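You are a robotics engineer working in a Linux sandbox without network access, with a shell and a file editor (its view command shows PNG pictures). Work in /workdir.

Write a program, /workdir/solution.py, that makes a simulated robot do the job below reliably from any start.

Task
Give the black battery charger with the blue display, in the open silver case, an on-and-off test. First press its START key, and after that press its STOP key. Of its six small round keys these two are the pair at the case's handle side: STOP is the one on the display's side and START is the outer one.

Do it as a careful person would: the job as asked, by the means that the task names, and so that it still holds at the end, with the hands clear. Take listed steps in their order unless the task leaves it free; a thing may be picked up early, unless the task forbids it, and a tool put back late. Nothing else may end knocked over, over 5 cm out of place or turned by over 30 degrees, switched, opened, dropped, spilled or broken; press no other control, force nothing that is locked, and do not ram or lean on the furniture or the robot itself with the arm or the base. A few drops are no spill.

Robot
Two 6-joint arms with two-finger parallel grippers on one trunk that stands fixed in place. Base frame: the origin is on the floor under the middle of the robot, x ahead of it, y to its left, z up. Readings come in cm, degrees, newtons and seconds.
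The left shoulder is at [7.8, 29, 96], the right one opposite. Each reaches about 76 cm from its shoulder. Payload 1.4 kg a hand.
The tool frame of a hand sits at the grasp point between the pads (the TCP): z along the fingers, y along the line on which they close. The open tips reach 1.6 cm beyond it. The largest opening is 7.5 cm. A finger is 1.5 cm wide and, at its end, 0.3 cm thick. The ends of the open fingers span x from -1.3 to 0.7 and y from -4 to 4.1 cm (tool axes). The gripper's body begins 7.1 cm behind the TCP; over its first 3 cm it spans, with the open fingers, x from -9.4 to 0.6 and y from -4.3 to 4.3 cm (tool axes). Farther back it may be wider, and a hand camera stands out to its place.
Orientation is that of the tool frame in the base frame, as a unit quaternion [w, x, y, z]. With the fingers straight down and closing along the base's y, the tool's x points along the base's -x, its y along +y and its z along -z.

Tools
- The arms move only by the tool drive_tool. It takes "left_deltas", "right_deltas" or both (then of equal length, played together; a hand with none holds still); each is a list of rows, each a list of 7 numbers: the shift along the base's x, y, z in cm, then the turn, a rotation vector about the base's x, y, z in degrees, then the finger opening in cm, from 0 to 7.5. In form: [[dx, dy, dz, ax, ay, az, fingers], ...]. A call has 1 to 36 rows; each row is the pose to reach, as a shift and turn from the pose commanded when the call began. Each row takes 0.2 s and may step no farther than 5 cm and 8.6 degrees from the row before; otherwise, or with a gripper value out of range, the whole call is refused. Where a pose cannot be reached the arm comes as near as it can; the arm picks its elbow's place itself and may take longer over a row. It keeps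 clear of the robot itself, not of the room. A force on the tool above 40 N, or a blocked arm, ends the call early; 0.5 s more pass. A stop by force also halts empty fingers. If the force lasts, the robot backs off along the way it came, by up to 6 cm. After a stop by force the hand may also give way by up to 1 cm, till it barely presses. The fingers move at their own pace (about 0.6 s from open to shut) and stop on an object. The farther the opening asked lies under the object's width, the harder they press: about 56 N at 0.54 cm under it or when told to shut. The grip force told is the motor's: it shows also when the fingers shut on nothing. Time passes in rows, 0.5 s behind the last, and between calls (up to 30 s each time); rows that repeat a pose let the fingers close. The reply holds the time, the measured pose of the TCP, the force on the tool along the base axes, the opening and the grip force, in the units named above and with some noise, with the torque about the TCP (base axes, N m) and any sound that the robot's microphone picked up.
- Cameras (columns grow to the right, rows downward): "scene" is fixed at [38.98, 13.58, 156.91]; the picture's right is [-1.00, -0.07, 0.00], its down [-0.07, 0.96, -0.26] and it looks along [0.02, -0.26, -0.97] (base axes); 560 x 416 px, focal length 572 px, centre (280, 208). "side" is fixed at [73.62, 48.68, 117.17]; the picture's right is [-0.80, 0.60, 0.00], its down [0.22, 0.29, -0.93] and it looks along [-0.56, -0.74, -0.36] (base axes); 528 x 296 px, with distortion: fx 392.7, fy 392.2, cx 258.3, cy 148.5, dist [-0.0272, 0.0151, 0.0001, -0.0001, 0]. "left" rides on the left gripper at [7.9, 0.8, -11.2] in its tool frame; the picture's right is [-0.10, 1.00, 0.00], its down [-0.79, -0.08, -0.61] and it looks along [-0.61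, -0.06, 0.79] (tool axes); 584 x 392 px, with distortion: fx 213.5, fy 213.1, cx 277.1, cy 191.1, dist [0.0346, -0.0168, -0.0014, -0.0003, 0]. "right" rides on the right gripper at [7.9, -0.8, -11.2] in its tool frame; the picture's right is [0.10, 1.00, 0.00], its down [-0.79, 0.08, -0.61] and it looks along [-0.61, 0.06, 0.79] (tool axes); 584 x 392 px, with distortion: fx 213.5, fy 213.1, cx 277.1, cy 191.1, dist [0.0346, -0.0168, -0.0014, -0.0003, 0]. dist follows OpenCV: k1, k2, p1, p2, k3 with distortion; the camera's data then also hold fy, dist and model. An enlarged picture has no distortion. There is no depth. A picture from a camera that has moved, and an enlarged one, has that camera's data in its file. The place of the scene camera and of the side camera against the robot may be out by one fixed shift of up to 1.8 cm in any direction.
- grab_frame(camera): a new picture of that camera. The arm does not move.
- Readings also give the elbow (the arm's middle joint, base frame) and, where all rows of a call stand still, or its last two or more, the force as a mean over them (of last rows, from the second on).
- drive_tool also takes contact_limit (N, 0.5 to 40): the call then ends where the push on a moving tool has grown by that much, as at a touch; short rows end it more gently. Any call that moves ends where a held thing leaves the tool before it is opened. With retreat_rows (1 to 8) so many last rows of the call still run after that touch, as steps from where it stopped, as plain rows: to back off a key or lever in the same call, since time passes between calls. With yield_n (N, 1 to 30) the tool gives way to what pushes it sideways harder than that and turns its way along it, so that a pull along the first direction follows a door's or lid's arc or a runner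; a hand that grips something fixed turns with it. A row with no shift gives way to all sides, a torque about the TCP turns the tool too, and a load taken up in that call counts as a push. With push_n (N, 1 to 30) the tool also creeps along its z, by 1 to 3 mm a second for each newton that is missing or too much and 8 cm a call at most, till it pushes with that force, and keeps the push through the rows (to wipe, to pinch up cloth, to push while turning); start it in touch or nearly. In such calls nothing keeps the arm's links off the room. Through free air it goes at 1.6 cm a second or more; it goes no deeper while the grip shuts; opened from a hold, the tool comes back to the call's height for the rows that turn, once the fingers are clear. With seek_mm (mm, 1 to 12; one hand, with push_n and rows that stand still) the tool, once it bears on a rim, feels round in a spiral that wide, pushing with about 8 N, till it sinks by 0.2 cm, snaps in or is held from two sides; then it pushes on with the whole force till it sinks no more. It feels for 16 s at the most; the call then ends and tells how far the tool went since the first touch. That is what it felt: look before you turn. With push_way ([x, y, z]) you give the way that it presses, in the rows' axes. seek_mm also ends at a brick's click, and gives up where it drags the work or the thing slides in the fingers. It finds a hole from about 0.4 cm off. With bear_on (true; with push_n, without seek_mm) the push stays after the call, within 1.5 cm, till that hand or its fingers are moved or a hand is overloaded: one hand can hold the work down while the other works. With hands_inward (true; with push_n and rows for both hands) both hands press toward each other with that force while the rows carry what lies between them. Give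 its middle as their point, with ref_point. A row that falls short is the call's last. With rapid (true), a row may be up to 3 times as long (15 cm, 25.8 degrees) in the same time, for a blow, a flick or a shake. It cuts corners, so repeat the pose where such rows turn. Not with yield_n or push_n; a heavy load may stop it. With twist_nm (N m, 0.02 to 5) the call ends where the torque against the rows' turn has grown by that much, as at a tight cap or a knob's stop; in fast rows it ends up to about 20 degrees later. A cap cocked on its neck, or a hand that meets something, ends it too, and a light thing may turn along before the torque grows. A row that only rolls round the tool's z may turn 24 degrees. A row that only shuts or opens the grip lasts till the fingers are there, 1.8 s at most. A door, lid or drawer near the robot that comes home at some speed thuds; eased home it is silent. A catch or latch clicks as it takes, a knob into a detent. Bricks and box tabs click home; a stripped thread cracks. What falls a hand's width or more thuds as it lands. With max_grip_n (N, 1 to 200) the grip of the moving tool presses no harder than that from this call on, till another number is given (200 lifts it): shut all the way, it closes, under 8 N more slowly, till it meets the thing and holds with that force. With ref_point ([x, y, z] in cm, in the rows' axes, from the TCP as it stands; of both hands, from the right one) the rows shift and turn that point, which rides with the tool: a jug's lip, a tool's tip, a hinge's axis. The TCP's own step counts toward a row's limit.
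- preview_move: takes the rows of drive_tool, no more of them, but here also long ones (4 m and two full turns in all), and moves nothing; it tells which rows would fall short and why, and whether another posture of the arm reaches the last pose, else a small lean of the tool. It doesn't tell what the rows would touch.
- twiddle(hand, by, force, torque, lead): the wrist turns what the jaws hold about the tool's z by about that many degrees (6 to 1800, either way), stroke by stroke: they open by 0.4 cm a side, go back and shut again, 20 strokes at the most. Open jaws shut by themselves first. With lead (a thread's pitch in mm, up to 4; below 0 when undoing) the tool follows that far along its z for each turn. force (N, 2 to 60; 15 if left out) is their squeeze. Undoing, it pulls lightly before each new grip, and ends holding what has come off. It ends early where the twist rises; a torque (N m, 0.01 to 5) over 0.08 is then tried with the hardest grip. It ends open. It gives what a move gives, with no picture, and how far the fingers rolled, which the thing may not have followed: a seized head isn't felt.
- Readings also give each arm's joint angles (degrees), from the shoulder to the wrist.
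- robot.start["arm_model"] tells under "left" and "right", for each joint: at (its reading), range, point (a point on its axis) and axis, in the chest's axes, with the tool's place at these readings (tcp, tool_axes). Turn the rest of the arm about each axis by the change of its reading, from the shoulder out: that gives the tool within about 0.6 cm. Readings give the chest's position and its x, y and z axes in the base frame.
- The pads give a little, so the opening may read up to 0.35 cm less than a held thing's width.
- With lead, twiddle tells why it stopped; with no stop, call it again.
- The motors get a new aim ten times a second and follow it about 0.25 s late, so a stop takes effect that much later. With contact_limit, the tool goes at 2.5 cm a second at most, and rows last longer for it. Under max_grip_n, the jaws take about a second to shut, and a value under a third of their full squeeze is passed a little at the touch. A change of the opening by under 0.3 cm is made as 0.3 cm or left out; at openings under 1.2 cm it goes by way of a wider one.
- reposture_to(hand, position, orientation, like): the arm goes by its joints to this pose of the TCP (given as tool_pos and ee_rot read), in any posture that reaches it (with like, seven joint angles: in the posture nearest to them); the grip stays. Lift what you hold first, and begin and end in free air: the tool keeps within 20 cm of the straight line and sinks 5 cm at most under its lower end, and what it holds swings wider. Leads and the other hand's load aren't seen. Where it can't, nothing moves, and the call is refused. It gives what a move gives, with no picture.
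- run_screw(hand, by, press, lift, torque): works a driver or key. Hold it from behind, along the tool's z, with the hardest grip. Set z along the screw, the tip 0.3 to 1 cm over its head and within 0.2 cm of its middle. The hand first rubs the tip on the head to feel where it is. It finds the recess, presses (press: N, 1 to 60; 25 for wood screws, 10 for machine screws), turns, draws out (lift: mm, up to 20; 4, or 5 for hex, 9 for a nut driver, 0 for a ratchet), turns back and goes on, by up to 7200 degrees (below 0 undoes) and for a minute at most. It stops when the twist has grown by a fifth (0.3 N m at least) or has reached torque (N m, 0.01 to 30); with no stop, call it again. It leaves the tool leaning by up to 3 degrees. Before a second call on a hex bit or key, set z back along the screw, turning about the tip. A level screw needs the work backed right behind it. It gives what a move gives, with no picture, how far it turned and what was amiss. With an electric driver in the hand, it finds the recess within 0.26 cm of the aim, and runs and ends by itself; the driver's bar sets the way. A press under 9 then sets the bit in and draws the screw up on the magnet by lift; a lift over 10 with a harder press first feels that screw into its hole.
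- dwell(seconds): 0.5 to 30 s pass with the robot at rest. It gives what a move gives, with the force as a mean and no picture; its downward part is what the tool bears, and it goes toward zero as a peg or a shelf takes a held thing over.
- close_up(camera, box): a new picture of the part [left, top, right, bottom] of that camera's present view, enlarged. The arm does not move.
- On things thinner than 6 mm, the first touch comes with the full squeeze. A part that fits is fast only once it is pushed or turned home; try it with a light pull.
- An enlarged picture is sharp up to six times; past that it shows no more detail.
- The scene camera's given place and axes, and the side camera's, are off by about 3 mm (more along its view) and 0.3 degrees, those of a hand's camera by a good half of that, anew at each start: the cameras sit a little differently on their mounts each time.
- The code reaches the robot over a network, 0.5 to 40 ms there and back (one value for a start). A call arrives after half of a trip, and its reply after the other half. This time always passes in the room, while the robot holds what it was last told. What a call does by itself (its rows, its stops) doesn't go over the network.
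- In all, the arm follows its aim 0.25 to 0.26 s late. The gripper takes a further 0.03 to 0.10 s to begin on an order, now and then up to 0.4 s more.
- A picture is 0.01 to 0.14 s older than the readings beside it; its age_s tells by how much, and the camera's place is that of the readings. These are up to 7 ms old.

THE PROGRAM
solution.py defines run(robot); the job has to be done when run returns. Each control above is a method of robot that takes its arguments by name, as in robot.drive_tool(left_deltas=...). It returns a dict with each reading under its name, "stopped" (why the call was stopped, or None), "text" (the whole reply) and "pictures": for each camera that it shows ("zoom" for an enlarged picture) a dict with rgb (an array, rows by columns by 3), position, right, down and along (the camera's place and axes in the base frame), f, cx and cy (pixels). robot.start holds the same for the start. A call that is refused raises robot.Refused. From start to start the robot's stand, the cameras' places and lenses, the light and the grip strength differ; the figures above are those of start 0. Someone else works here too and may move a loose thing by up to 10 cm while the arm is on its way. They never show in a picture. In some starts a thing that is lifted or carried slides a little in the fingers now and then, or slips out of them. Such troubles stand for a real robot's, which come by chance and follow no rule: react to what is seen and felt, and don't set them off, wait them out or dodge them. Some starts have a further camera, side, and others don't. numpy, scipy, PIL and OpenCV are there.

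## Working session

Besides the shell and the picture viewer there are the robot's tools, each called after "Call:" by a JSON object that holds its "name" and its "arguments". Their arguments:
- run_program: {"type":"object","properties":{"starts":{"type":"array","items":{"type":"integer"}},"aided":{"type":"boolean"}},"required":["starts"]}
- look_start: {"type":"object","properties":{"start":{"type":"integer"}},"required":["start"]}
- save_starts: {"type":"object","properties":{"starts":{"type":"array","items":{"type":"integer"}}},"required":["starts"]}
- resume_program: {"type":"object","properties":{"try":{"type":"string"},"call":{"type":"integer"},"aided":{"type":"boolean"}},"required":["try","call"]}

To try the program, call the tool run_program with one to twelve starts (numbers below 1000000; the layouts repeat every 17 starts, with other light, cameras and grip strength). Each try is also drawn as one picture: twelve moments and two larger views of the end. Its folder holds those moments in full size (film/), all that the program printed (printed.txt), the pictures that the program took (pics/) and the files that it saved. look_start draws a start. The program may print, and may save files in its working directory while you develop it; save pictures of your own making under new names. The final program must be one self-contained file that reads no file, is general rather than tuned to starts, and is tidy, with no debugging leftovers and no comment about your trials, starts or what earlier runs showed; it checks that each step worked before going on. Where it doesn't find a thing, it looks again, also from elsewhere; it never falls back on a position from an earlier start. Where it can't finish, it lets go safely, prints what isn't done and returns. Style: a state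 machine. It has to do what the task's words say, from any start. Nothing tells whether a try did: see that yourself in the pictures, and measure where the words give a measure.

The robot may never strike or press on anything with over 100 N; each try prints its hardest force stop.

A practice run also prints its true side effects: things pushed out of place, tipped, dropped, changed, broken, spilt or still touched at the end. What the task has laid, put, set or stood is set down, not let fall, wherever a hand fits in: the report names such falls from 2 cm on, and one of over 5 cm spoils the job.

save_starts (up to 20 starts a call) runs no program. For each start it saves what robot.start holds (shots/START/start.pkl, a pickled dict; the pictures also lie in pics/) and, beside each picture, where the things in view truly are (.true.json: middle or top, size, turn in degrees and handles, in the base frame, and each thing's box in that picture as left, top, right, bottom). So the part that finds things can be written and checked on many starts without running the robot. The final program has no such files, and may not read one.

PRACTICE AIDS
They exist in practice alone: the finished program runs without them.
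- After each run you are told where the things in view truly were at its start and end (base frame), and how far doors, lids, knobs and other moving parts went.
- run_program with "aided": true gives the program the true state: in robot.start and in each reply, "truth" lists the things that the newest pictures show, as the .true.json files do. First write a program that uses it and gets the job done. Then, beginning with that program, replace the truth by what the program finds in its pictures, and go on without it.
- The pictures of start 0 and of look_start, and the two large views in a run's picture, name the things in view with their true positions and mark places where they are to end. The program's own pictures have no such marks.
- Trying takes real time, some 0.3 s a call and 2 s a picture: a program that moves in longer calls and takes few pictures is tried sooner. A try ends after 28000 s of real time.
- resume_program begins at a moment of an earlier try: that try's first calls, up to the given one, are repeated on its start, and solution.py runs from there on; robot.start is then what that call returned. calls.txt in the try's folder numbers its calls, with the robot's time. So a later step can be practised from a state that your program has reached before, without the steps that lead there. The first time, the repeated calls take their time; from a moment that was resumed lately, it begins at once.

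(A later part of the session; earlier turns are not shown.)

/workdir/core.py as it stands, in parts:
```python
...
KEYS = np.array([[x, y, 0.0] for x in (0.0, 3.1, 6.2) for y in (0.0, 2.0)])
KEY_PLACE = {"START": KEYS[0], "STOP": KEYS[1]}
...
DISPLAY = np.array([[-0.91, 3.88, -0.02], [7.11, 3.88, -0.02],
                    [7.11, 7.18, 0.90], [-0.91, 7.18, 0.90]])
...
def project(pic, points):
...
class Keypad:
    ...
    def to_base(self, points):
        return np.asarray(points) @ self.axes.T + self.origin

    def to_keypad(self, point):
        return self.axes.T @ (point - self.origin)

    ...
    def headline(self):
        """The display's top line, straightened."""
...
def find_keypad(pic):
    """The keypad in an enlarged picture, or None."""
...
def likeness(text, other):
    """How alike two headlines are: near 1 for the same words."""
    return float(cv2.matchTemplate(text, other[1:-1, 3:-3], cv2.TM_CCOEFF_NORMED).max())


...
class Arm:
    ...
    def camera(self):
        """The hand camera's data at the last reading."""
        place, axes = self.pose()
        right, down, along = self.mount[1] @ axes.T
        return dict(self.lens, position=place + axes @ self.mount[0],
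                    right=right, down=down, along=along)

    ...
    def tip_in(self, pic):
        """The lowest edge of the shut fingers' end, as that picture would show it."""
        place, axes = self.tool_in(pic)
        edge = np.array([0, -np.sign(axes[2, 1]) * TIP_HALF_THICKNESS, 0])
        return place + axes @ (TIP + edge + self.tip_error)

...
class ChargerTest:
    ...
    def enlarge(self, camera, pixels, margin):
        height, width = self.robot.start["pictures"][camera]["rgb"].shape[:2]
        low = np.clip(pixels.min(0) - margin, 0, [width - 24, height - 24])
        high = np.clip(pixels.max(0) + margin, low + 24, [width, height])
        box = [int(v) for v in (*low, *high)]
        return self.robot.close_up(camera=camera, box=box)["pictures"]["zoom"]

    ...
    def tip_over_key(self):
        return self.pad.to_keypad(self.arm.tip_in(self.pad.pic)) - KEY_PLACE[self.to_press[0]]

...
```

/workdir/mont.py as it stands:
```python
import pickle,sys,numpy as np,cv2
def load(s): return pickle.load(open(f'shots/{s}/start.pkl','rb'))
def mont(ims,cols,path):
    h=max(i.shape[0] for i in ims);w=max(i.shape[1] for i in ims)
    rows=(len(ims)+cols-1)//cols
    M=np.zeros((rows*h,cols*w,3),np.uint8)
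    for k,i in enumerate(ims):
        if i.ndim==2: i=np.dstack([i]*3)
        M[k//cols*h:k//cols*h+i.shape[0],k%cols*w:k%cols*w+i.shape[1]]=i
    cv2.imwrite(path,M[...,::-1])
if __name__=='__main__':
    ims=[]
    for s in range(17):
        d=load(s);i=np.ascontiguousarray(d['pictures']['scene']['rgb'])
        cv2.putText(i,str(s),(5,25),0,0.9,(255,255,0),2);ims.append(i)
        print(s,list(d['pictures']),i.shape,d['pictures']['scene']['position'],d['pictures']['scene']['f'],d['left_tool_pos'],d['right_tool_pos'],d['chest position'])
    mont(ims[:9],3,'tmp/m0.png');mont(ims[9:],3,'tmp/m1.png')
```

Call:
{"name": "run_program", "arguments": {"starts": [3,4,5,8], "aided": true}}

```text
start 3: the program ran to its end; ended at 32 s after 42 calls; force stops 0; side effects: none; picture: runs/009_start3/film.png
truly, at the start (base frame, cm): start key middle [51.9, -2.0, 80.2], slid to -0.0 (shut 0.0, open 0.2); stop key middle [51.9, 0.0, 80.2], slid to -0.0 (shut 0.0, open 0.2); left case latch middle [42.4, 14.6, 78.5], turned to 146.0 degrees (shut 0.0, open 146.0); right case latch middle [42.4, -14.8, 78.5], turned to 146.0 degrees (shut 0.0, open 146.0); case handle middle [41.9, 0.0, 76.6], turned to 33.0 degrees (shut 33.0, open 165.0); ribbon balance board middle [47.7, -13.5, 77.7], turned -90.0 degrees; charge lead middle [52.6, -7.2, 76.7]; case divider middle [55.1, -11.6, 78.8], turned -90.0 degrees; case divider middle [55.1, -12.9, 78.7], turned -90.0 degrees; case divider middle [55.0, -14.1, 78.6], turned -90.0 degrees; case divider middle [55.0, -15.4, 78.5], turned -90.0 degrees; plus key middle [55.0, -1.9, 80.2], slid to -0.0 (shut 0.0, open 0.2); carton lid middle [57.9, -19.6, 82.7], turned to -0.0 degrees (shut 0.0, open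 130.0); minus key middle [55.0, 0.1, 80.2], slid to -0.0 (shut 0.0, open 0.2); battery charger middle [55.3, 6.7, 78.2], turned -90.0 degrees; cell count key middle [58.1, -1.9, 80.2], slid to -0.0 (shut 0.0, open 0.2)
truly, at the end (base frame, cm): start key middle [51.9, -2.0, 80.2], slid to -0.0 (shut 0.0, open 0.2); stop key middle [51.9, 0.0, 80.2], slid to -0.0 (shut 0.0, open 0.2); right case latch middle [42.4, -14.8, 78.5], turned to 146.0 degrees (shut 0.0, open 146.0); left case latch middle [42.4, 14.6, 78.5], turned to 146.0 degrees (shut 0.0, open 146.0); case handle middle [41.9, 0.0, 76.6], turned to 33.0 degrees (shut 33.0, open 165.0); ribbon balance board middle [47.7, -13.5, 77.7], turned -90.0 degrees; case divider middle [55.1, -11.6, 78.8], turned -90.0 degrees; case divider middle [55.1, -12.9, 78.7], turned -90.0 degrees; charge lead middle [52.6, -7.2, 76.7]; case divider middle [55.0, -14.1, 78.6], turned -90.0 degrees; case divider middle [55.0, -15.4, 78.5], turned -90.0 degrees; plus key middle [55.0, -1.9, 80.2], slid to -0.0 (shut 0.0, open 0.2); carton lid middle [57.9, -19.6, 82.7], turned to -0.0 degrees (shut 0.0, open 130.0); minus key middle [55.0, 0.1, 80.2], slid to -0.0 (shut 0.0, open 0.2); cell count key middle [58.1, -1.9, 80.2], slid to -0.0 (shut 0.0, open 0.2); mode key middle [58.1, 0.1, 80.2], slid to -0.0 (shut 0.0, open 0.2)
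truly, parts that move: start key slides from 0 (shut) to 2 (open) mm: -0 at the start, -0 to 1.5 on the way, -0 at the end; stop key slides from 0 (shut) to 2 (open) mm: -0 at the start, -0 to 1.5 on the way, -0 at the end; left case latch turns from 0 (shut) to 146 (open) degrees: 146 at the start, 146 to 146 on the way, 146 at the end; right case latch turns from 0 (shut) to 146 (open) degrees: 146 at the start, 146 to 146 on the way, 146 at the end; case handle turns from 33 (shut) to 165 (open) degrees: 33 at the start, 33 to 33 on the way, 33 at the end; plus key slides from 0 (shut) to 2 (open) mm: -0 at the start, -0 to -0 on the way, -0 at the end; carton lid turns from 0 (shut) to 130 (open) degrees: -0 at the start, -0 to -0 on the way, -0 at the end; minus key slides from 0 (shut) to 2 (open) mm: -0 at the start, -0 to -0 on the way, -0 at the end
[-0.87 -0.97  9.35] CAL [ 0.15 -0.04 -0.25]
[-0.01  0.03  5.41] [-0.01  0.07  2.91] [-0.08  0.02  1.35] [0.04 0.07 1.22] [-0.11 -0.05  0.72] 
   touch [0.16 0.07 0.05] None [-0.3, 0.6, 2.3]
   load [ 0.16  0.06 -0.03] click [1.0, 1.1, 4.6]
   release None [-0.25 -0.19  2.85] CHECK 0.34
[-0.21 -2.18  2.89] [0.15 0.06 3.03] [0.18 0.07 1.8 ] [-0.02 -0.01  1.01] 
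   touch [0.16 0.11 0.08] None [-1.4, -1.4, 2.8]
   load [ 0.13  0.09 -0.09] click [-7.5, -4.4, 5.0]
   release None [-0.33 -0.14  2.69] CHECK 1.0
Done: START and then STOP were pressed, and the display answered to both.

start 4: the program ran to its end; ended at 37 s after 48 calls; force stops 0; side effects: none; picture: runs/009_start4/film.png
truly, at the start (base frame, cm): start key middle [56.9, -2.0, 80.2], slid to -0.0 (shut 0.0, open 0.2); stop key middle [56.9, 0.0, 80.2], slid to -0.0 (shut 0.0, open 0.2); left case latch middle [47.4, 14.6, 78.5], turned to 146.0 degrees (shut 0.0, open 146.0); right case latch middle [47.4, -14.8, 78.5], turned to 146.0 degrees (shut 0.0, open 146.0); case handle middle [46.9, 0.0, 76.6], turned to 33.0 degrees (shut 33.0, open 165.0); ribbon balance board middle [52.7, -13.5, 77.7], turned -90.0 degrees; charge plug middle [55.9, -4.3, 75.7], turned 154.0 degrees; charge lead middle [57.6, -7.2, 76.7]; case divider middle [60.0, -12.9, 78.7], turned -90.0 degrees; case divider middle [60.0, -14.1, 78.6], turned -90.0 degrees; case divider middle [60.1, -11.6, 78.8], turned -90.0 degrees; case divider middle [60.0, -15.4, 78.5], turned -90.0 degrees; battery charger middle [60.4, 6.7, 78.2], turned -90.0 degrees; carton lid middle [62.8, -19.6, 82.7], turned to -0.0 degrees (shut 0.0, open 130.0); plus key middle [60.0, -2.0, 80.2], slid to -0.0 (shut 0.0, open 0.2); minus key middle [60.0, 0.0, 80.2], slid to -0.0 (shut 0.0, open 0.2)
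truly, at the end (base frame, cm): start key middle [56.9, -2.0, 80.2], slid to -0.0 (shut 0.0, open 0.2); stop key middle [56.9, 0.0, 80.2], slid to -0.0 (shut 0.0, open 0.2); right case latch middle [47.4, -14.8, 78.5], turned to 146.0 degrees (shut 0.0, open 146.0); case handle middle [46.9, 0.0, 76.6], turned to 33.0 degrees (shut 33.0, open 165.0); left case latch middle [47.4, 14.6, 78.5], turned to 146.0 degrees (shut 0.0, open 146.0); ribbon balance board middle [52.7, -13.5, 77.7], turned -90.0 degrees; charge plug middle [55.9, -4.3, 75.7], turned 169.0 degrees; charge lead middle [57.6, -7.2, 76.7]; case divider middle [60.0, -12.9, 78.7], turned -90.0 degrees; case divider middle [60.0, -14.1, 78.6], turned -90.0 degrees; case divider middle [60.1, -11.6, 78.8], turned -90.0 degrees; case divider middle [60.0, -15.4, 78.5], turned -90.0 degrees; plus key middle [60.0, -2.0, 80.2], slid to -0.0 (shut 0.0, open 0.2); carton lid middle [62.8, -19.6, 82.7], turned to -0.0 degrees (shut 0.0, open 130.0); minus key middle [60.0, 0.0, 80.2], slid to -0.0 (shut 0.0, open 0.2); battery carton middle [62.8, -19.4, 78.8], turned -90.0 degrees
truly, parts that move: start key slides from 0 (shut) to 2 (open) mm: -0 at the start, -0 to 1.5 on the way, -0 at the end; stop key slides from 0 (shut) to 2 (open) mm: -0 at the start, -0 to 1.5 on the way, -0 at the end; left case latch turns from 0 (shut) to 146 (open) degrees: 146 at the start, 146 to 146 on the way, 146 at the end; right case latch turns from 0 (shut) to 146 (open) degrees: 146 at the start, 146 to 146 on the way, 146 at the end; case handle turns from 33 (shut) to 165 (open) degrees: 33 at the start, 33 to 33 on the way, 33 at the end; carton lid turns from 0 (shut) to 130 (open) degrees: -0 at the start,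 -0 to -0 on the way, -0 at the end; plus key slides from 0 (shut) to 2 (open) mm: -0 at the start, -0 to -0 on the way, -0 at the end; minus key slides from 0 (shut) to 2 (open) mm: -0 at the start, -0 to -0 on the way, -0 at the end
[-1.23 -0.21  9.82] CAL [-0.1  -0.07 -0.06]
[ 0.08 -0.35  4.97] [-0.13 -0.33  2.38] [ 0.09 -0.05  1.4 ] [0.07 0.04 1.22] [-0.04 -0.    0.93] 
   touch [-0.11 -0.02 -0.13] None [-1.1, -0.8, 2.1]
   load [-0.13 -0.04 -0.3 ] click [-9.7, -2.8, 4.7]
   release None [-0.54 -0.09  2.83] CHECK 0.36
[-0.54 -2.09  2.84] [0.18 0.06 3.2 ] [0.24 0.09 1.82] [-0.31 -0.15  1.  ] [0.09 0.04 0.97] 
   touch [ 0.33  0.15 -0.17] None [-6.1, -3.3, 0.7]
   load [ 0.29  0.13 -0.31] click, click [-8.0, -2.8, 7.1]
   release None [-0.35  0.03  2.69] CHECK 0.99
Done: START and then STOP were pressed, and the display answered to both.

start 5: the program ran to its end; ended at 53 s after 71 calls; force stops 0; side effects: none; picture: runs/009_start5/film.png
truly, at the start (base frame, cm): start key middle [61.9, -2.0, 80.2], slid to -0.0 (shut 0.0, open 0.2); stop key middle [61.9, 0.0, 80.2], slid to -0.0 (shut 0.0, open 0.2); left case latch middle [52.4, 14.6, 78.5], turned to 146.0 degrees (shut 0.0, open 146.0); case handle middle [51.9, 0.0, 76.6], turned to 33.0 degrees (shut 33.0, open 165.0); right case latch middle [52.4, -14.8, 78.5], turned to 146.0 degrees (shut 0.0, open 146.0); ribbon balance board middle [57.7, -13.5, 77.7], turned -90.0 degrees; minus key middle [65.0, 0.0, 80.2], slid to -0.0 (shut 0.0, open 0.2); battery charger middle [65.4, 6.7, 78.2], turned -90.0 degrees; charge plug middle [60.9, -4.3, 75.7], turned 154.0 degrees; plus key middle [65.0, -2.0, 80.2], slid to -0.0 (shut 0.0, open 0.2); charge lead middle [62.6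, -7.2, 76.7]; case divider middle [65.0, -14.1, 78.6], turned -90.0 degrees; case divider middle [65.0, -15.4, 78.5], turned -90.0 degrees; case divider middle [65.0, -12.9, 78.7], turned -90.0 degrees; case divider middle [65.1, -11.6, 78.8], turned -90.0 degrees; mode key middle [68.1, 0.0, 80.2], slid to -0.0 (shut 0.0, open 0.2)
truly, at the end (base frame, cm): start key middle [61.9, -2.0, 80.2], slid to -0.0 (shut 0.0, open 0.2); stop key middle [61.9, 0.0, 80.2], slid to -0.0 (shut 0.0, open 0.2); right case latch middle [52.4, -14.8, 78.5], turned to 146.0 degrees (shut 0.0, open 146.0); left case latch middle [52.4, 14.6, 78.5], turned to 146.0 degrees (shut 0.0, open 146.0); case handle middle [51.9, 0.0, 76.6], turned to 33.0 degrees (shut 33.0, open 165.0); ribbon balance board middle [57.7, -13.5, 77.7], turned -90.0 degrees; charge plug middle [60.9, -4.3, 75.7], turned 169.0 degrees; case divider middle [65.0, -14.1, 78.6], turned -90.0 degrees; case divider middle [65.0, -15.4, 78.5], turned -90.0 degrees; case divider middle [65.0, -12.9, 78.7], turned -90.0 degrees; charge lead middle [62.6, -7.2, 76.7]; case divider middle [65.1, -11.6, 78.8], turned -90.0 degrees; carton lid middle [67.8, -19.6, 82.7], turned to -0.0 degrees (shut 0.0, open 130.0); plus key middle [65.0, -2.0, 80.2], slid to -0.0 (shut 0.0, open 0.2); minus key middle [65.0, 0.0, 80.2], slid to -0.0 (shut 0.0, open 0.2); battery carton middle [67.8, -19.4, 78.8], turned -90.0 degrees
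truly, parts that move: start key slides from 0 (shut) to 2 (open) mm: -0 at the start, -0 to 1.5 on the way, -0 at the end; stop key slides from 0 (shut) to 2 (open) mm: -0 at the start, -0 to 1.5 on the way, -0 at the end; left case latch turns from 0 (shut) to 146 (open) degrees: 146 at the start, 146 to 146 on the way, 146 at the end; case handle turns from 33 (shut) to 165 (open) degrees: 33 at the start, 33 to 33 on the way, 33 at the end; right case latch turns from 0 (shut) to 146 (open) degrees: 146 at the start, 146 to 146 on the way, 146 at the end; minus key slides from 0 (shut) to 2 (open) mm: -0 at the start, -0 to -0 on the way, -0 at the end; plus key slides from 0 (shut) to 2 (open) mm: -0 at the start, -0 to -0 on the way, -0 at the end; mode key slides from 0 (shut) to 2 (open) mm: -0 at the start, -0 to -0 on the way, -0 at the end
[ 0.37 -1.89  8.11] [0.94 0.56 6.29] CAL [ 0.16 -0.07 -0.24]
[-0.37  0.23  5.2 ] [0.16 0.28 2.59] [0.03 0.06 1.11] [0.01 0.05 0.85] 
   touch [ 0.08 -0.16 -0.03] None [-4.7, -1.8, 1.8]
   load [-0.22 -0.55 -0.14] click, click, click, click [10.4, 5.7, 5.2]
   release None [-0.54 -0.7   2.59] CHECK 0.36
[-0.45 -2.68  3.05] [0.51 0.03 3.75] [0.   0.03 1.89] [-0.26 -0.09  0.28] [-0.39 -0.15  1.33] [0.22 0.12 1.85] [-0.32 -0.11  1.17] [0.33 0.17 1.58] [-0.13 -0.03  1.15] [0.14 0.09 1.53] [-0.27 -0.09  0.76] [0.27 0.14 1.06] [-0.29 -0.11  0.98] [0.41 0.19 1.34] [-0.13 -0.05  1.08] 
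   touch [0.27 0.09 0.15] None [-4.8, -1.9, 2.1]
   load [ 0.18  0.05 -0.16] click [-4.5, -2.2, 6.5]
   release None [-0.3  -0.17  3.15] CHECK 0.99
Done: START and then STOP were pressed, and the display answered to both.

start 8: the program ran to its end; ended at 43 s after 58 calls; force stops 0; side effects: none; picture: runs/009_start8/film.png
truly, at the start (base frame, cm): start key middle [61.9, -2.0, 80.2], slid to -0.0 (shut 0.0, open 0.2); stop key middle [61.9, 0.0, 80.2], slid to -0.0 (shut 0.0, open 0.2); left case latch middle [52.4, 14.6, 78.5], turned to 146.0 degrees (shut 0.0, open 146.0); right case latch middle [52.4, -14.8, 78.5], turned to 146.0 degrees (shut 0.0, open 146.0); case handle middle [51.9, 0.0, 76.6], turned to 33.0 degrees (shut 33.0, open 165.0); ribbon balance board middle [57.7, -13.5, 77.7], turned -90.0 degrees; charge plug middle [60.9, -4.3, 75.7], turned 154.0 degrees; charge lead middle [62.6, -7.2, 76.7]; minus key middle [65.0, 0.0, 80.2], slid to -0.0 (shut 0.0, open 0.2); battery charger middle [65.4, 6.7, 78.2], turned -90.0 degrees; case divider middle [65.0, -12.9, 78.7], turned -90.0 degrees; case divider middle [65.0, -14.1, 78.6], turned -90.0 degrees; case divider middle [65.1, -11.6, 78.8], turned -90.0 degrees; case divider middle [65.0, -15.4, 78.5], turned -90.0 degrees; plus key middle [65.0, -2.0, 80.2], slid to -0.0 (shut 0.0, open 0.2); carton lid middle [67.8, -19.6, 82.7], turned to -0.0 degrees (shut 0.0, open 130.0)
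truly, at the end (base frame, cm): start key middle [61.9, -2.0, 80.2], slid to -0.0 (shut 0.0, open 0.2); stop key middle [61.9, 0.0, 80.2], slid to -0.0 (shut 0.0, open 0.2); right case latch middle [52.4, -14.8, 78.5], turned to 146.0 degrees (shut 0.0, open 146.0); left case latch middle [52.4, 14.6, 78.5], turned to 146.0 degrees (shut 0.0, open 146.0); case handle middle [51.9, 0.0, 76.6], turned to 33.0 degrees (shut 33.0, open 165.0); ribbon balance board middle [57.7, -13.5, 77.7], turned -90.0 degrees; charge plug middle [60.9, -4.3, 75.7], turned 169.0 degrees; charge lead middle [62.6, -7.2, 76.7]; case divider middle [65.0, -12.9, 78.7], turned -90.0 degrees; case divider middle [65.0, -14.1, 78.6], turned -90.0 degrees; case divider middle [65.1, -11.6, 78.8], turned -90.0 degrees; case divider middle [65.0, -15.4, 78.5], turned -90.0 degrees; plus key middle [65.0, -2.0, 80.2], slid to -0.0 (shut 0.0, open 0.2); carton lid middle [67.8, -19.6, 82.7], turned to -0.0 degrees (shut 0.0, open 130.0); minus key middle [65.0, 0.0, 80.2], slid to -0.0 (shut 0.0, open 0.2); battery carton middle [67.8, -19.4, 78.8], turned -90.0 degrees
truly, parts that move: start key slides from 0 (shut) to 2 (open) mm: -0 at the start, -0 to 1.5 on the way, -0 at the end; stop key slides from 0 (shut) to 2 (open) mm: -0 at the start, -0 to 1.5 on the way, -0 at the end; left case latch turns from 0 (shut) to 146 (open) degrees: 146 at the start, 146 to 146 on the way, 146 at the end; right case latch turns from 0 (shut) to 146 (open) degrees: 146 at the start, 146 to 146 on the way, 146 at the end; case handle turns from 33 (shut) to 165 (open) degrees: 33 at the start, 33 to 33 on the way, 33 at the end; minus key slides from 0 (shut) to 2 (open) mm: -0 at the start, -0 to -0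 on the way, -0 at the end; plus key slides from 0 (shut) to 2 (open) mm: -0 at the start, -0 to -0 on the way, -0 at the end; carton lid turns from 0 (shut) to 130 (open) degrees: -0 at the start, -0 to -0 on the way, -0 at the end
[-0.76 -0.26  9.37] CAL [-0.01  0.07  0.26]
[0.72 0.36 5.58] [-0.3  -0.11  2.73] [0.27 0.1  1.53] [-0.25 -0.17  1.02] [ 0.17 -0.01  1.02] [-0.3  -0.19  0.08] [-0.68 -0.34  2.64] [0.57 0.19 3.19] [-0.33 -0.13  1.57] [0.23 0.09 1.62] [-0.13 -0.05  1.09] 
   touch [0.23 0.09 0.03] None [3.0, 2.3, 2.3]
   load [ 0.22  0.09 -0.12] click [-9.5, -3.2, 6.5]
   release None [-0.36 -0.13  2.94] CHECK 0.33
[-0.37 -2.13  2.94] [0.33 0.07 3.49] [ 0.09 -0.03  1.53] [-0.06 -0.08  0.45] 
   touch [ 0.04 -0.03  0.28] None [2.9, 1.2, 1.6]
   load [-0.21 -0.23 -0.12] click [7.7, 4.4, 6.8]
   release None [-0.65 -0.18  3.11] CHECK 1.0
Done: START and then STOP were pressed, and the display answered to both.
```

```bash
cd /workdir && cat ident.py | head -60; cat > dbg.py <<'EOF'


# ---- development hooks
import pickle
def _wrap(cls, name, after):
    f = getattr(cls, name)
    def g(self, *a, **k):
        r = f(self, *a, **k)
        after(self, r, *a, **k)
        return r
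    g.__name__ = name
    setattr(cls, name, g)

_job, _log = [], []
def _drive(s, r, w, opening=0.0, pace=2.0):
    tip = None
    if pace in (0.3, 4.0):
        j = _job[0]
        pad = j.pad
        pixels = project(s.camera(), pad.to_base(np.r_[KEYS, DISPLAY]))
        p = find_keypad(j.enlarge(s.name, pixels, 24))
        tip = (p.to_keypad(s.tip_in(p.pic)) - KEY_PLACE[j.to_press[0]]).round(2) if p else None
        print("\n  ", "touch" if pace == 0.3 else "load", tip, s.reading.get("heard"), s.reading[s.name + "_ft_force"], end="")
    _log.append(dict(kind="drive", arm=s.name, w=[np.array(x) for x in w], pace=pace, tip=tip, lag=s.lag.copy(),
                     r={k: v for k, v in s.reading.items() if k not in ("pictures", "truth", "text")}))

def _end(s, r):
    pickle.dump(dict(start={k: v for k, v in s.robot.start.items() if k != "truth"}, log=_log), open("log.pkl", "wb"))

_wrap(ChargerTest, "__init__", lambda s, r, robot: _job.append(s))
_wrap(Arm, "drive", _drive)
_wrap(ChargerTest, "report", _end)
_wrap(ChargerTest, "look", lambda s, r: _log.append(dict(kind="look", tip=s.tip_over_key())))
_wrap(ChargerTest, "calibrate", lambda s, r: print("CAL", s.arm.tip_error.round(2)))
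_wrap(ChargerTest, "check", lambda s, r: print(" CHECK", round(likeness(s.pad.headline(), s.idle_text), 2)))
EOF
cat core.py dbg.py > solution.py && python -c "import solution"
```

```text
import pickle,numpy as np,sys
from scipy.spatial.transform import Rotation as Ro
from mont import mont
np.set_printoptions(suppress=True,linewidth=200,precision=2)
def jac(m,q):
    Rm=np.eye(3);t=np.array([0,0,96.]);A=[];Pn=[]
    for a,p,d in zip(m['axis'],m['point'],np.array(q)-m['at']):
        if not any(a): continue
        a=np.array(a)/np.linalg.norm(a);p=np.array(p)
        A.append(Rm@a);Pn.append(Rm@p+t)
        r=Ro.from_rotvec(a*np.radians(d)).as_matrix()
        t=t+Rm@(p-r@p);Rm=Rm@r
    P=Rm@m['tcp']+t
    return P,np.array([np.r_[np.cross(a,P-p),a] for a,p in zip(A,Pn)]).T
def pose(r,h='right'):
    q=r[h+'_ee_rot'];return np.array(r[h+'_tool_pos']),Ro.from_quat([*q[1:],q[0]]).as_matrix()
if __name__=='__main__':
  ims=[]
  for s in (3,4,8):
    am,M=pickle.load(open(f'runs/005_start{s}/moves.pkl','rb'));m=am['right']
    E=[];T=[];ql=None;cl=None
    for (cp,cr),r in M:
        P,R=pose(r);Pm,J=jac(m,r['right_joint angles'])
        e=np.degrees(np.linalg.solve(J,np.r_[cp-P,Ro.from_matrix(cr@R.T).as_rotvec()]))
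        tau=J.T@np.r_[np.array(r['right_ft_force'])/100,r['right_moment']]
        q=np.delete(r['right_joint angles'],2)
        if ql is not None and s!=4: print(cp-cl,'dq',(q-ql).round(1),'e',e,'lag',cp-P,'tau',tau)
        ql=q;cl=cp;E.append(e);T.append(tau)
    E=np.radians(E);T=np.array(T)
    print('K',[np.polyfit(E[:,i],T[:,i],1).round(2).tolist() for i in range(6)],'max e',np.degrees(np.percentile(E,[10,90],axis=0)))
    L=pickle.load(open(f'runs/005_start{s}/log.pkl','rb'));ims+=[L[0][2]['rgb'],L[2][2]['rgb'],L[3][2]['rgb']]
  mont(ims,3,'tmp/a.png')
```

Call:
{"name": "run_program", "arguments": {"starts": [5,8,4], "aided": true}}

```text
start 5: the program ran to its end; ended at 14 s after 12 calls; force stops 6, the hardest at 40 N; side effects: none; picture: runs/010_start5/film.png
truly, at the start (base frame, cm): start key middle [61.9, -2.0, 80.2], slid to -0.0 (shut 0.0, open 0.2); stop key middle [61.9, 0.0, 80.2], slid to -0.0 (shut 0.0, open 0.2); left case latch middle [52.4, 14.6, 78.5], turned to 146.0 degrees (shut 0.0, open 146.0); case handle middle [51.9, 0.0, 76.6], turned to 33.0 degrees (shut 33.0, open 165.0); right case latch middle [52.4, -14.8, 78.5], turned to 146.0 degrees (shut 0.0, open 146.0); ribbon balance board middle [57.7, -13.5, 77.7], turned -90.0 degrees; minus key middle [65.0, 0.0, 80.2], slid to -0.0 (shut 0.0, open 0.2); battery charger middle [65.4, 6.7, 78.2], turned -90.0 degrees; charge plug middle [60.9, -4.3, 75.7], turned 154.0 degrees; plus key middle [65.0, -2.0, 80.2], slid to -0.0 (shut 0.0, open 0.2); charge lead middle [62.6, -7.2, 76.7]; case divider middle [65.0, -14.1, 78.6], turned -90.0 degrees; case divider middle [65.0, -15.4, 78.5], turned -90.0 degrees; case divider middle [65.0, -12.9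, 78.7], turned -90.0 degrees; case divider middle [65.1, -11.6, 78.8], turned -90.0 degrees; mode key middle [68.1, 0.0, 80.2], slid to -0.0 (shut 0.0, open 0.2)
truly, at the end (base frame, cm): start key middle [61.9, -2.0, 80.2], slid to -0.0 (shut 0.0, open 0.2); stop key middle [61.9, 0.0, 80.2], slid to -0.0 (shut 0.0, open 0.2); case handle middle [51.9, 0.0, 76.6], turned to 33.0 degrees (shut 33.0, open 165.0); charge plug middle [60.9, -4.3, 75.7], turned 166.0 degrees; minus key middle [65.0, 0.0, 80.2], slid to -0.0 (shut 0.0, open 0.2); plus key middle [65.0, -2.0, 80.2], slid to -0.0 (shut 0.0, open 0.2); charge lead middle [62.6, -7.2, 76.7]; left case latch middle [52.4, 14.6, 78.5], turned to 146.0 degrees (shut 0.0, open 146.0); battery charger middle [65.4, 6.7, 78.2], turned -90.0 degrees; mode key middle [68.1, 0.0, 80.2], slid to -0.0 (shut 0.0, open 0.2); cell count key middle [68.1, -2.0, 80.2], slid to -0.0 (shut 0.0, open 0.2); right case latch middle [52.4, -14.8, 78.5], turned to 146.0 degrees (shut 0.0, open 146.0); ribbon balance board middle [57.7, -13.5, 77.7], turned -90.0 degrees; case divider middle [65.1, -11.6, 78.8], turned -90.0 degrees; case divider middle [65.0, -12.9, 78.7], turned -90.0 degrees; case divider middle [65.0, -14.1, 78.6], turned -90.0 degrees
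truly, parts that move: start key slides from 0 (shut) to 2 (open) mm: -0 at the start, -0 to -0 on the way, -0 at the end; stop key slides from 0 (shut) to 2 (open) mm: -0 at the start, -0 to -0 on the way, -0 at the end; left case latch turns from 0 (shut) to 146 (open) degrees: 146 at the start, 146 to 146 on the way, 146 at the end; case handle turns from 33 (shut) to 165 (open) degrees: 33 at the start, 33 to 33 on the way, 33 at the end; right case latch turns from 0 (shut) to 146 (open) degrees: 146 at the start, 146 to 146 on the way, 146 at the end; minus key slides from 0 (shut) to 2 (open) mm: -0 at the start, -0 to -0 on the way, -0 at the end; plus key slides from 0 (shut) to 2 (open) mm: -0 at the start, -0 to -0 on the way, -0 at the end; mode key slides from 0 (shut) to 2 (open) mm: -0 at the start, -0 to -0 on the way, -0 at the end
calibrate: the right arm was stopped: stopped in row 2 (right hand): the force on the tool passed its limit at 40 N (the readings are from after the stop); the commanded pose is now the measured one
recover: the right arm was stopped: stopped in row 2 (right hand): the force on the tool passed its limit at 40 N (the readings are from after the stop); the commanded pose is now the measured one
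recover: the right arm was stopped: stopped in row 3 (right hand): the force on the tool passed its limit at 40 N (the readings are from after the stop); the commanded pose is now the measured one
recover: the right arm was stopped: stopped in row 3 (right hand): the force on the tool passed its limit at 40 N (the readings are from after the stop); the commanded pose is now the measured one
recover: the right arm was stopped: stopped in row 3 (right hand): the force on the tool passed its limit at 40 N (the readings are from after the stop); the commanded pose is now the measured one
withdraw: the right arm was stopped: stopped in row 3 (right hand): the force on the tool passed its limit at 40 N (the readings are from after the stop); the commanded pose is now the measured one
Not done: START has not been pressed.
Not done: STOP has not been pressed.

start 8: the program ran to its end; ended at 83 s after 116 calls; force stops 0; side effects: none; picture: runs/010_start8/film.png
truly, at the start (base frame, cm): start key middle [61.9, -2.0, 80.2], slid to -0.0 (shut 0.0, open 0.2); stop key middle [61.9, 0.0, 80.2], slid to -0.0 (shut 0.0, open 0.2); left case latch middle [52.4, 14.6, 78.5], turned to 146.0 degrees (shut 0.0, open 146.0); right case latch middle [52.4, -14.8, 78.5], turned to 146.0 degrees (shut 0.0, open 146.0); case handle middle [51.9, 0.0, 76.6], turned to 33.0 degrees (shut 33.0, open 165.0); ribbon balance board middle [57.7, -13.5, 77.7], turned -90.0 degrees; charge plug middle [60.9, -4.3, 75.7], turned 154.0 degrees; charge lead middle [62.6, -7.2, 76.7]; minus key middle [65.0, 0.0, 80.2], slid to -0.0 (shut 0.0, open 0.2); battery charger middle [65.4, 6.7, 78.2], turned -90.0 degrees; case divider middle [65.0, -12.9, 78.7], turned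 -90.0 degrees; case divider middle [65.0, -14.1, 78.6], turned -90.0 degrees; case divider middle [65.1, -11.6, 78.8], turned -90.0 degrees; case divider middle [65.0, -15.4, 78.5], turned -90.0 degrees; plus key middle [65.0, -2.0, 80.2], slid to -0.0 (shut 0.0, open 0.2); carton lid middle [67.8, -19.6, 82.7], turned to -0.0 degrees (shut 0.0, open 130.0)
truly, at the end (base frame, cm): start key middle [61.9, -2.0, 80.2], slid to -0.0 (shut 0.0, open 0.2); stop key middle [61.9, 0.0, 80.2], slid to -0.0 (shut 0.0, open 0.2); right case latch middle [52.4, -14.8, 78.5], turned to 146.0 degrees (shut 0.0, open 146.0); left case latch middle [52.4, 14.6, 78.5], turned to 146.0 degrees (shut 0.0, open 146.0); case handle middle [51.9, 0.0, 76.6], turned to 33.0 degrees (shut 33.0, open 165.0); ribbon balance board middle [57.7, -13.5, 77.7], turned -90.0 degrees; charge plug middle [60.9, -4.3, 75.7], turned 156.0 degrees; charge lead middle [62.6, -7.2, 76.7]; case divider middle [65.0, -12.9, 78.7], turned -90.0 degrees; case divider middle [65.1, -11.6, 78.8], turned -90.0 degrees; case divider middle [65.0, -14.1, 78.6], turned -90.0 degrees; case divider middle [65.0, -15.4, 78.5], turned -90.0 degrees; plus key middle [65.0, -2.0, 80.2], slid to -0.0 (shut 0.0, open 0.2); minus key middle [65.0, 0.0, 80.2], slid to -0.0 (shut 0.0, open 0.2); carton lid middle [67.8, -19.6, 82.7], turned to -0.0 degrees (shut 0.0, open 130.0); battery carton middle [67.8, -19.4, 78.8], turned -90.0 degrees
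truly, parts that move: start key slides from 0 (shut) to 2 (open) mm: -0 at the start, -0 to 1.5 on the way, -0 at the end; stop key slides from 0 (shut) to 2 (open) mm: -0 at the start, -0 to 1.5 on the way, -0 at the end; left case latch turns from 0 (shut) to 146 (open) degrees: 146 at the start, 146 to 146 on the way, 146 at the end; right case latch turns from 0 (shut) to 146 (open) degrees: 146 at the start, 146 to 146 on the way, 146 at the end; case handle turns from 33 (shut) to 165 (open) degrees: 33 at the start, 33 to 33 on the way, 33 at the end; minus key slides from 0 (shut) to 2 (open) mm: -0 at the start, -0 to -0 on the way, -0 at the end; plus key slides from 0 (shut) to 2 (open) mm: -0 at the start, -0 to -0 on the way, -0 at the end; carton lid turns from 0 (shut) to 130 (open) degrees: -0 at the start, -0 to -0 on the way, -0 at the end
CAL [-0.37  0.11  0.88]
aim: the fingers do not settle over START
CAL [-0.06  0.08  0.32]

   touch [ 0.14  0.06 -0.07] click [-7.2, -2.1, -0.3]
   load [ 0.13  0.06 -0.17] None [-4.9, -1.6, 6.7] CHECK 0.33

   touch [ 0.08  0.19 -0.13] click, click [5.1, 1.3, 3.2]
   load [ 0.08  0.19 -0.16] None [10.3, 3.5, 6.4] CHECK 1.0
Done: START and then STOP were pressed, and the display answered to both.

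start 4: the program ran to its end; ended at 34 s after 44 calls; force stops 0; side effects: none; picture: runs/010_start4/film.png
truly, at the start (base frame, cm): start key middle [56.9, -2.0, 80.2], slid to -0.0 (shut 0.0, open 0.2); stop key middle [56.9, 0.0, 80.2], slid to -0.0 (shut 0.0, open 0.2); left case latch middle [47.4, 14.6, 78.5], turned to 146.0 degrees (shut 0.0, open 146.0); right case latch middle [47.4, -14.8, 78.5], turned to 146.0 degrees (shut 0.0, open 146.0); case handle middle [46.9, 0.0, 76.6], turned to 33.0 degrees (shut 33.0, open 165.0); ribbon balance board middle [52.7, -13.5, 77.7], turned -90.0 degrees; charge plug middle [55.9, -4.3, 75.7], turned 154.0 degrees; charge lead middle [57.6, -7.2, 76.7]; case divider middle [60.0, -12.9, 78.7], turned -90.0 degrees; case divider middle [60.0, -14.1, 78.6], turned -90.0 degrees; case divider middle [60.1, -11.6, 78.8], turned -90.0 degrees; case divider middle [60.0, -15.4, 78.5], turned -90.0 degrees; battery charger middle [60.4, 6.7, 78.2], turned -90.0 degrees; carton lid middle [62.8, -19.6, 82.7], turned to -0.0 degrees (shut 0.0, open 130.0); plus key middle [60.0, -2.0, 80.2], slid to -0.0 (shut 0.0, open 0.2); minus key middle [60.0, 0.0, 80.2], slid to -0.0 (shut 0.0, open 0.2)
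truly, at the end (base frame, cm): start key middle [56.9, -2.0, 80.2], slid to -0.0 (shut 0.0, open 0.2); stop key middle [56.9, 0.0, 80.2], slid to -0.0 (shut 0.0, open 0.2); right case latch middle [47.4, -14.8, 78.5], turned to 146.0 degrees (shut 0.0, open 146.0); case handle middle [46.9, 0.0, 76.6], turned to 33.0 degrees (shut 33.0, open 165.0); left case latch middle [47.4, 14.6, 78.5], turned to 146.0 degrees (shut 0.0, open 146.0); ribbon balance board middle [52.7, -13.5, 77.7], turned -90.0 degrees; charge plug middle [55.9, -4.3, 75.7], turned 169.0 degrees; charge lead middle [57.6, -7.2, 76.7]; case divider middle [60.0, -12.9, 78.7], turned -90.0 degrees; case divider middle [60.0, -14.1, 78.6], turned -90.0 degrees; case divider middle [60.1, -11.6, 78.8], turned -90.0 degrees; case divider middle [60.0, -15.4, 78.5], turned -90.0 degrees; plus key middle [60.0, -2.0, 80.2], slid to -0.0 (shut 0.0, open 0.2); carton lid middle [62.8, -19.6, 82.7], turned to -0.0 degrees (shut 0.0, open 130.0); minus key middle [60.0, 0.0, 80.2], slid to -0.0 (shut 0.0, open 0.2); battery carton middle [62.8, -19.4, 78.8], turned -90.0 degrees
truly, parts that move: start key slides from 0 (shut) to 2 (open) mm: -0 at the start, -0 to 1.5 on the way, -0 at the end; stop key slides from 0 (shut) to 2 (open) mm: -0 at the start, -0 to 1.5 on the way, -0 at the end; left case latch turns from 0 (shut) to 146 (open) degrees: 146 at the start, 146 to 146 on the way, 146 at the end; right case latch turns from 0 (shut) to 146 (open) degrees: 146 at the start, 146 to 146 on the way, 146 at the end; case handle turns from 33 (shut) to 165 (open) degrees: 33 at the start, 33 to 33 on the way, 33 at the end; carton lid turns from 0 (shut) to 130 (open) degrees: -0 at the start,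 -0 to -0 on the way, -0 at the end; plus key slides from 0 (shut) to 2 (open) mm: -0 at the start, -0 to -0 on the way, -0 at the end; minus key slides from 0 (shut) to 2 (open) mm: -0 at the start, -0 to -0 on the way, -0 at the end
CAL [-0.1  -0.07 -0.06]

   touch [-0.06  0.   -0.11] None [2.2, 0.4, 0.9]
   load [-0.08 -0.03 -0.31] click, click [-0.1, -0.3, 6.1] CHECK 0.35

   touch [0.02 0.   0.12] None [-0.9, -0.7, 1.0]
   load [-0.15 -0.09 -0.3 ] click [-8.7, -3.5, 3.8] CHECK 1.0
Done: START and then STOP were pressed, and the display answered to both.
```

View /workdir/runs/010_start5/film.png

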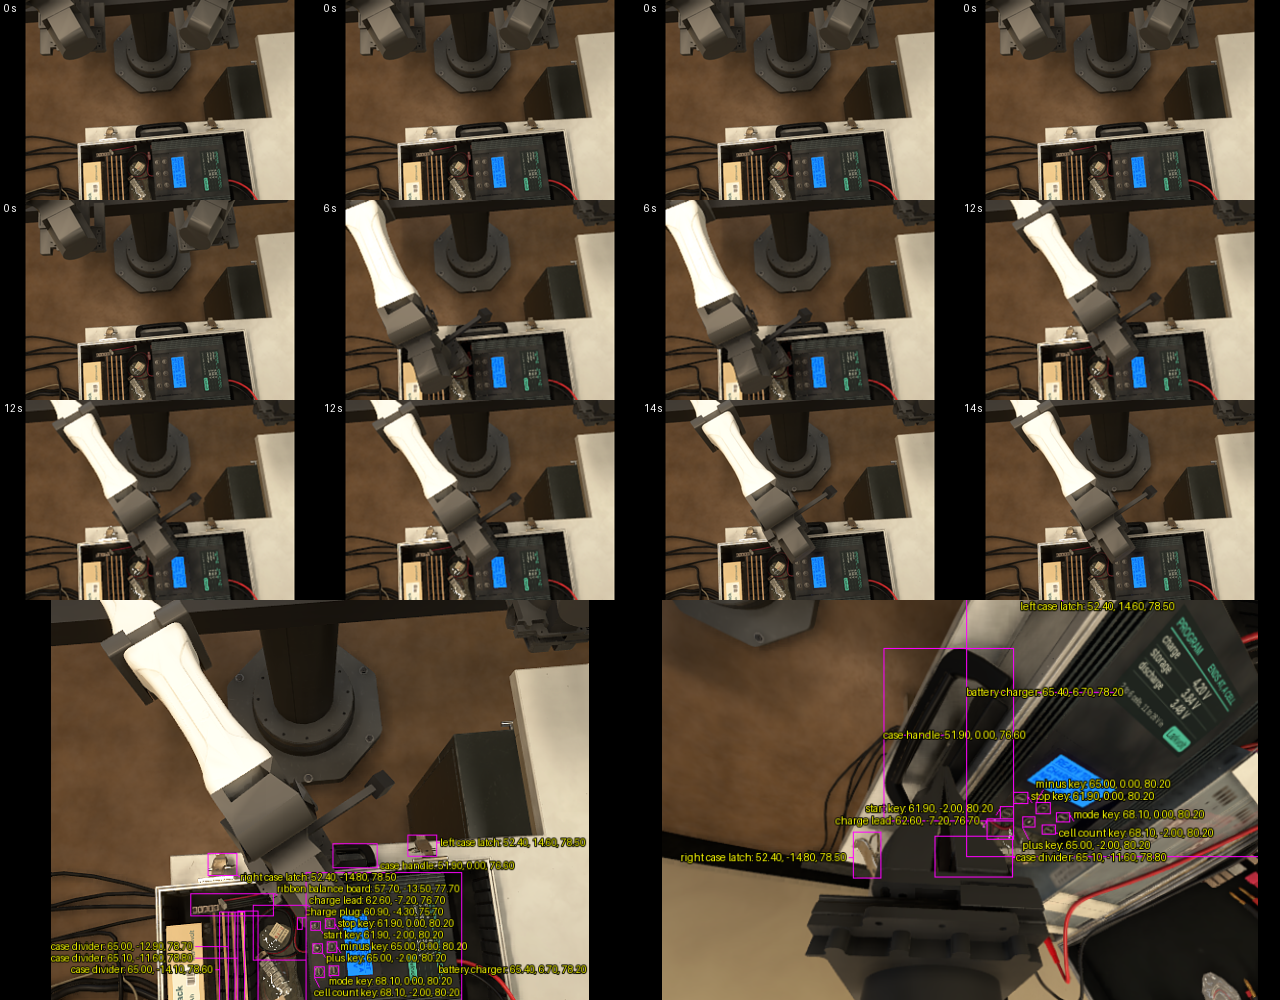

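```bash
cd /workdir && cut -c1-300 runs/010_start5/calls.txt; python - <<'EOF'
import pickle,numpy as np
np.set_printoptions(suppress=True,linewidth=200,precision=2)
for d in ('010_start5','010_start8'):
  D=pickle.load(open(f'runs/{d}/log.pkl','rb'))
  print(D['start']['right_tool_pos'],D['start']['right_joint angles'])
  for e in D['log'][:14]:
    if e['kind']=='look': print('look',e['tip'])
    else:
        r=e['r'];a=e['arm'];print(a,e['w'][-1],r[a+'_tool_pos'],r[a+'_joint angles'],r[a+'_ft_force'])
EOF
ls runs/010_start5/pics
```

```text
1 0.0 s grab_frame
2 0.1 s close_up
3 2.3 s drive_tool
4 6.0 s drive_tool
5 6.0 s close_up
6 7.6 s drive_tool
7 8.9 s drive_tool
8 9.9 s drive_tool
9 10.8 s drive_tool
10 11.8 s drive_tool
11 13.2 s drive_tool
12 14.2 s drive_tool
[30.06, -15.25, 102.69] [27.5, 10.2, 0.0, 82.5, 85.8, 90.2, 27.4]
left [-3. 14.  0. -0. -8. -0.] [28.49, 25.08, 98.75] [11.9, -6.3, 0.0, 108.0, 71.2, 92.4, 11.8] [2.7, -1.0, 1.6]
right [ 31.38  12.49 -11.08  29.   -16.11 -61.16] [61.52, -2.89, 91.55] [21.1, 57.2, 0.0, 42.8, 48.1, 86.7, 84.8] [-11.8, -5.0, -3.3]
look [ 0.26 -1.85  7.88]
right [-2.05  8.89 -1.15 -0.12 -0.01 -0.28] [59.79, 6.25, 91.41] [30.6, 69.1, 0.0, 20.9, 56.4, 92.0, 93.2] [-7.0, -4.8, -0.2]
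[31.02, -12.39, 96.52] [30.7, 14.8, 0.0, 91.1, 73.4, 89.6, 30.6]
left [-3. 14.  0. -0. -8. -0.] [28.88, 23.66, 96.55] [14.4, -5.6, 0.0, 112.3, 65.3, 92.2, 14.2] [2.8, -1.7, 1.9]
right [ 29.86  10.77  -4.8   28.43 -16.48 -60.31] [60.67, -1.62, 92.07] [22.5, 55.8, 0.0, 44.6, 47.3, 86.8, 84.9] [-1.8, -0.6, 0.3]
look [-0.82 -0.38  9.13]
right [-1.08  7.34 -2.51 -0.2   0.4  -0.41] [60.28, 5.86, 90.92] [29.8, 69.0, 0.0, 22.5, 54.3, 90.9, 91.6] [-2.2, -2.3, -0.5]
right [-0.69 -0.14 -1.36 -1.13  1.79  0.11] [58.88, 5.16, 86.64] [30.0, 70.6, 0.0, 26.1, 55.3, 91.2, 91.9] [12.4, 6.5, -0.6]
right [ 0.71  0.56  2.92  2.09 -3.43  0.41] [59.72, 5.83, 90.78] [30.1, 68.8, 0.0, 22.6, 55.7, 91.1, 91.8] [-1.9, -1.8, -0.2]
right [-0.13 -0.11 -1.22 -0.5   0.73  0.05] [59.56, 5.73, 88.19] [30.1, 69.6, 0.0, 26.0, 53.3, 91.1, 91.7] [4.6, 3.6, -1.2]
right [ 0.03 -0.01  1.37  0.42 -0.76 -0.06] [59.73, 5.81, 90.08] [30.1, 67.7, 0.0, 26.2, 53.3, 91.1, 91.7] [5.7, 2.8, 0.0]
right [0. 0. 0. 0. 0. 0.] [59.87, 5.88, 91.66] [30.1, 66.8, 0.0, 25.1, 53.9, 91.2, 91.7] [-7.9, -5.3, -1.2]
right [0. 0. 0. 0. 0. 0.] [59.48, 5.7, 89.31] [30.1, 67.8, 0.0, 27.3, 53.2, 91.2, 91.8] [9.8, 5.5, 0.6]
right [ 2.7  -6.89 -0.38  0.19 -0.23  0.01] [62.26, -0.82, 89.62] [22.7, 62.6, 0.0, 37.3, 47.5, 87.3, 85.9] [8.7, 4.6, 0.7]
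look [1.24 0.24 5.73]
right [-1.72 -0.11 -4.07 -2.46  5.87  0.52] [61.19, -1.02, 87.52] [22.9, 64.2, 0.0, 37.3, 49.8, 86.9, 85.7] [-8.5, -3.8, 0.1]
look [ 0.08 -0.1   3.93]
000_left.json
000_left.png
000_right.json
000_right.png
000_scene.json
000_scene.png
000_side.json
000_side.png
001_scene.json
001_scene.png
002_zoom.json
002_zoom.png
006_zoom.json
006_zoom.png
```

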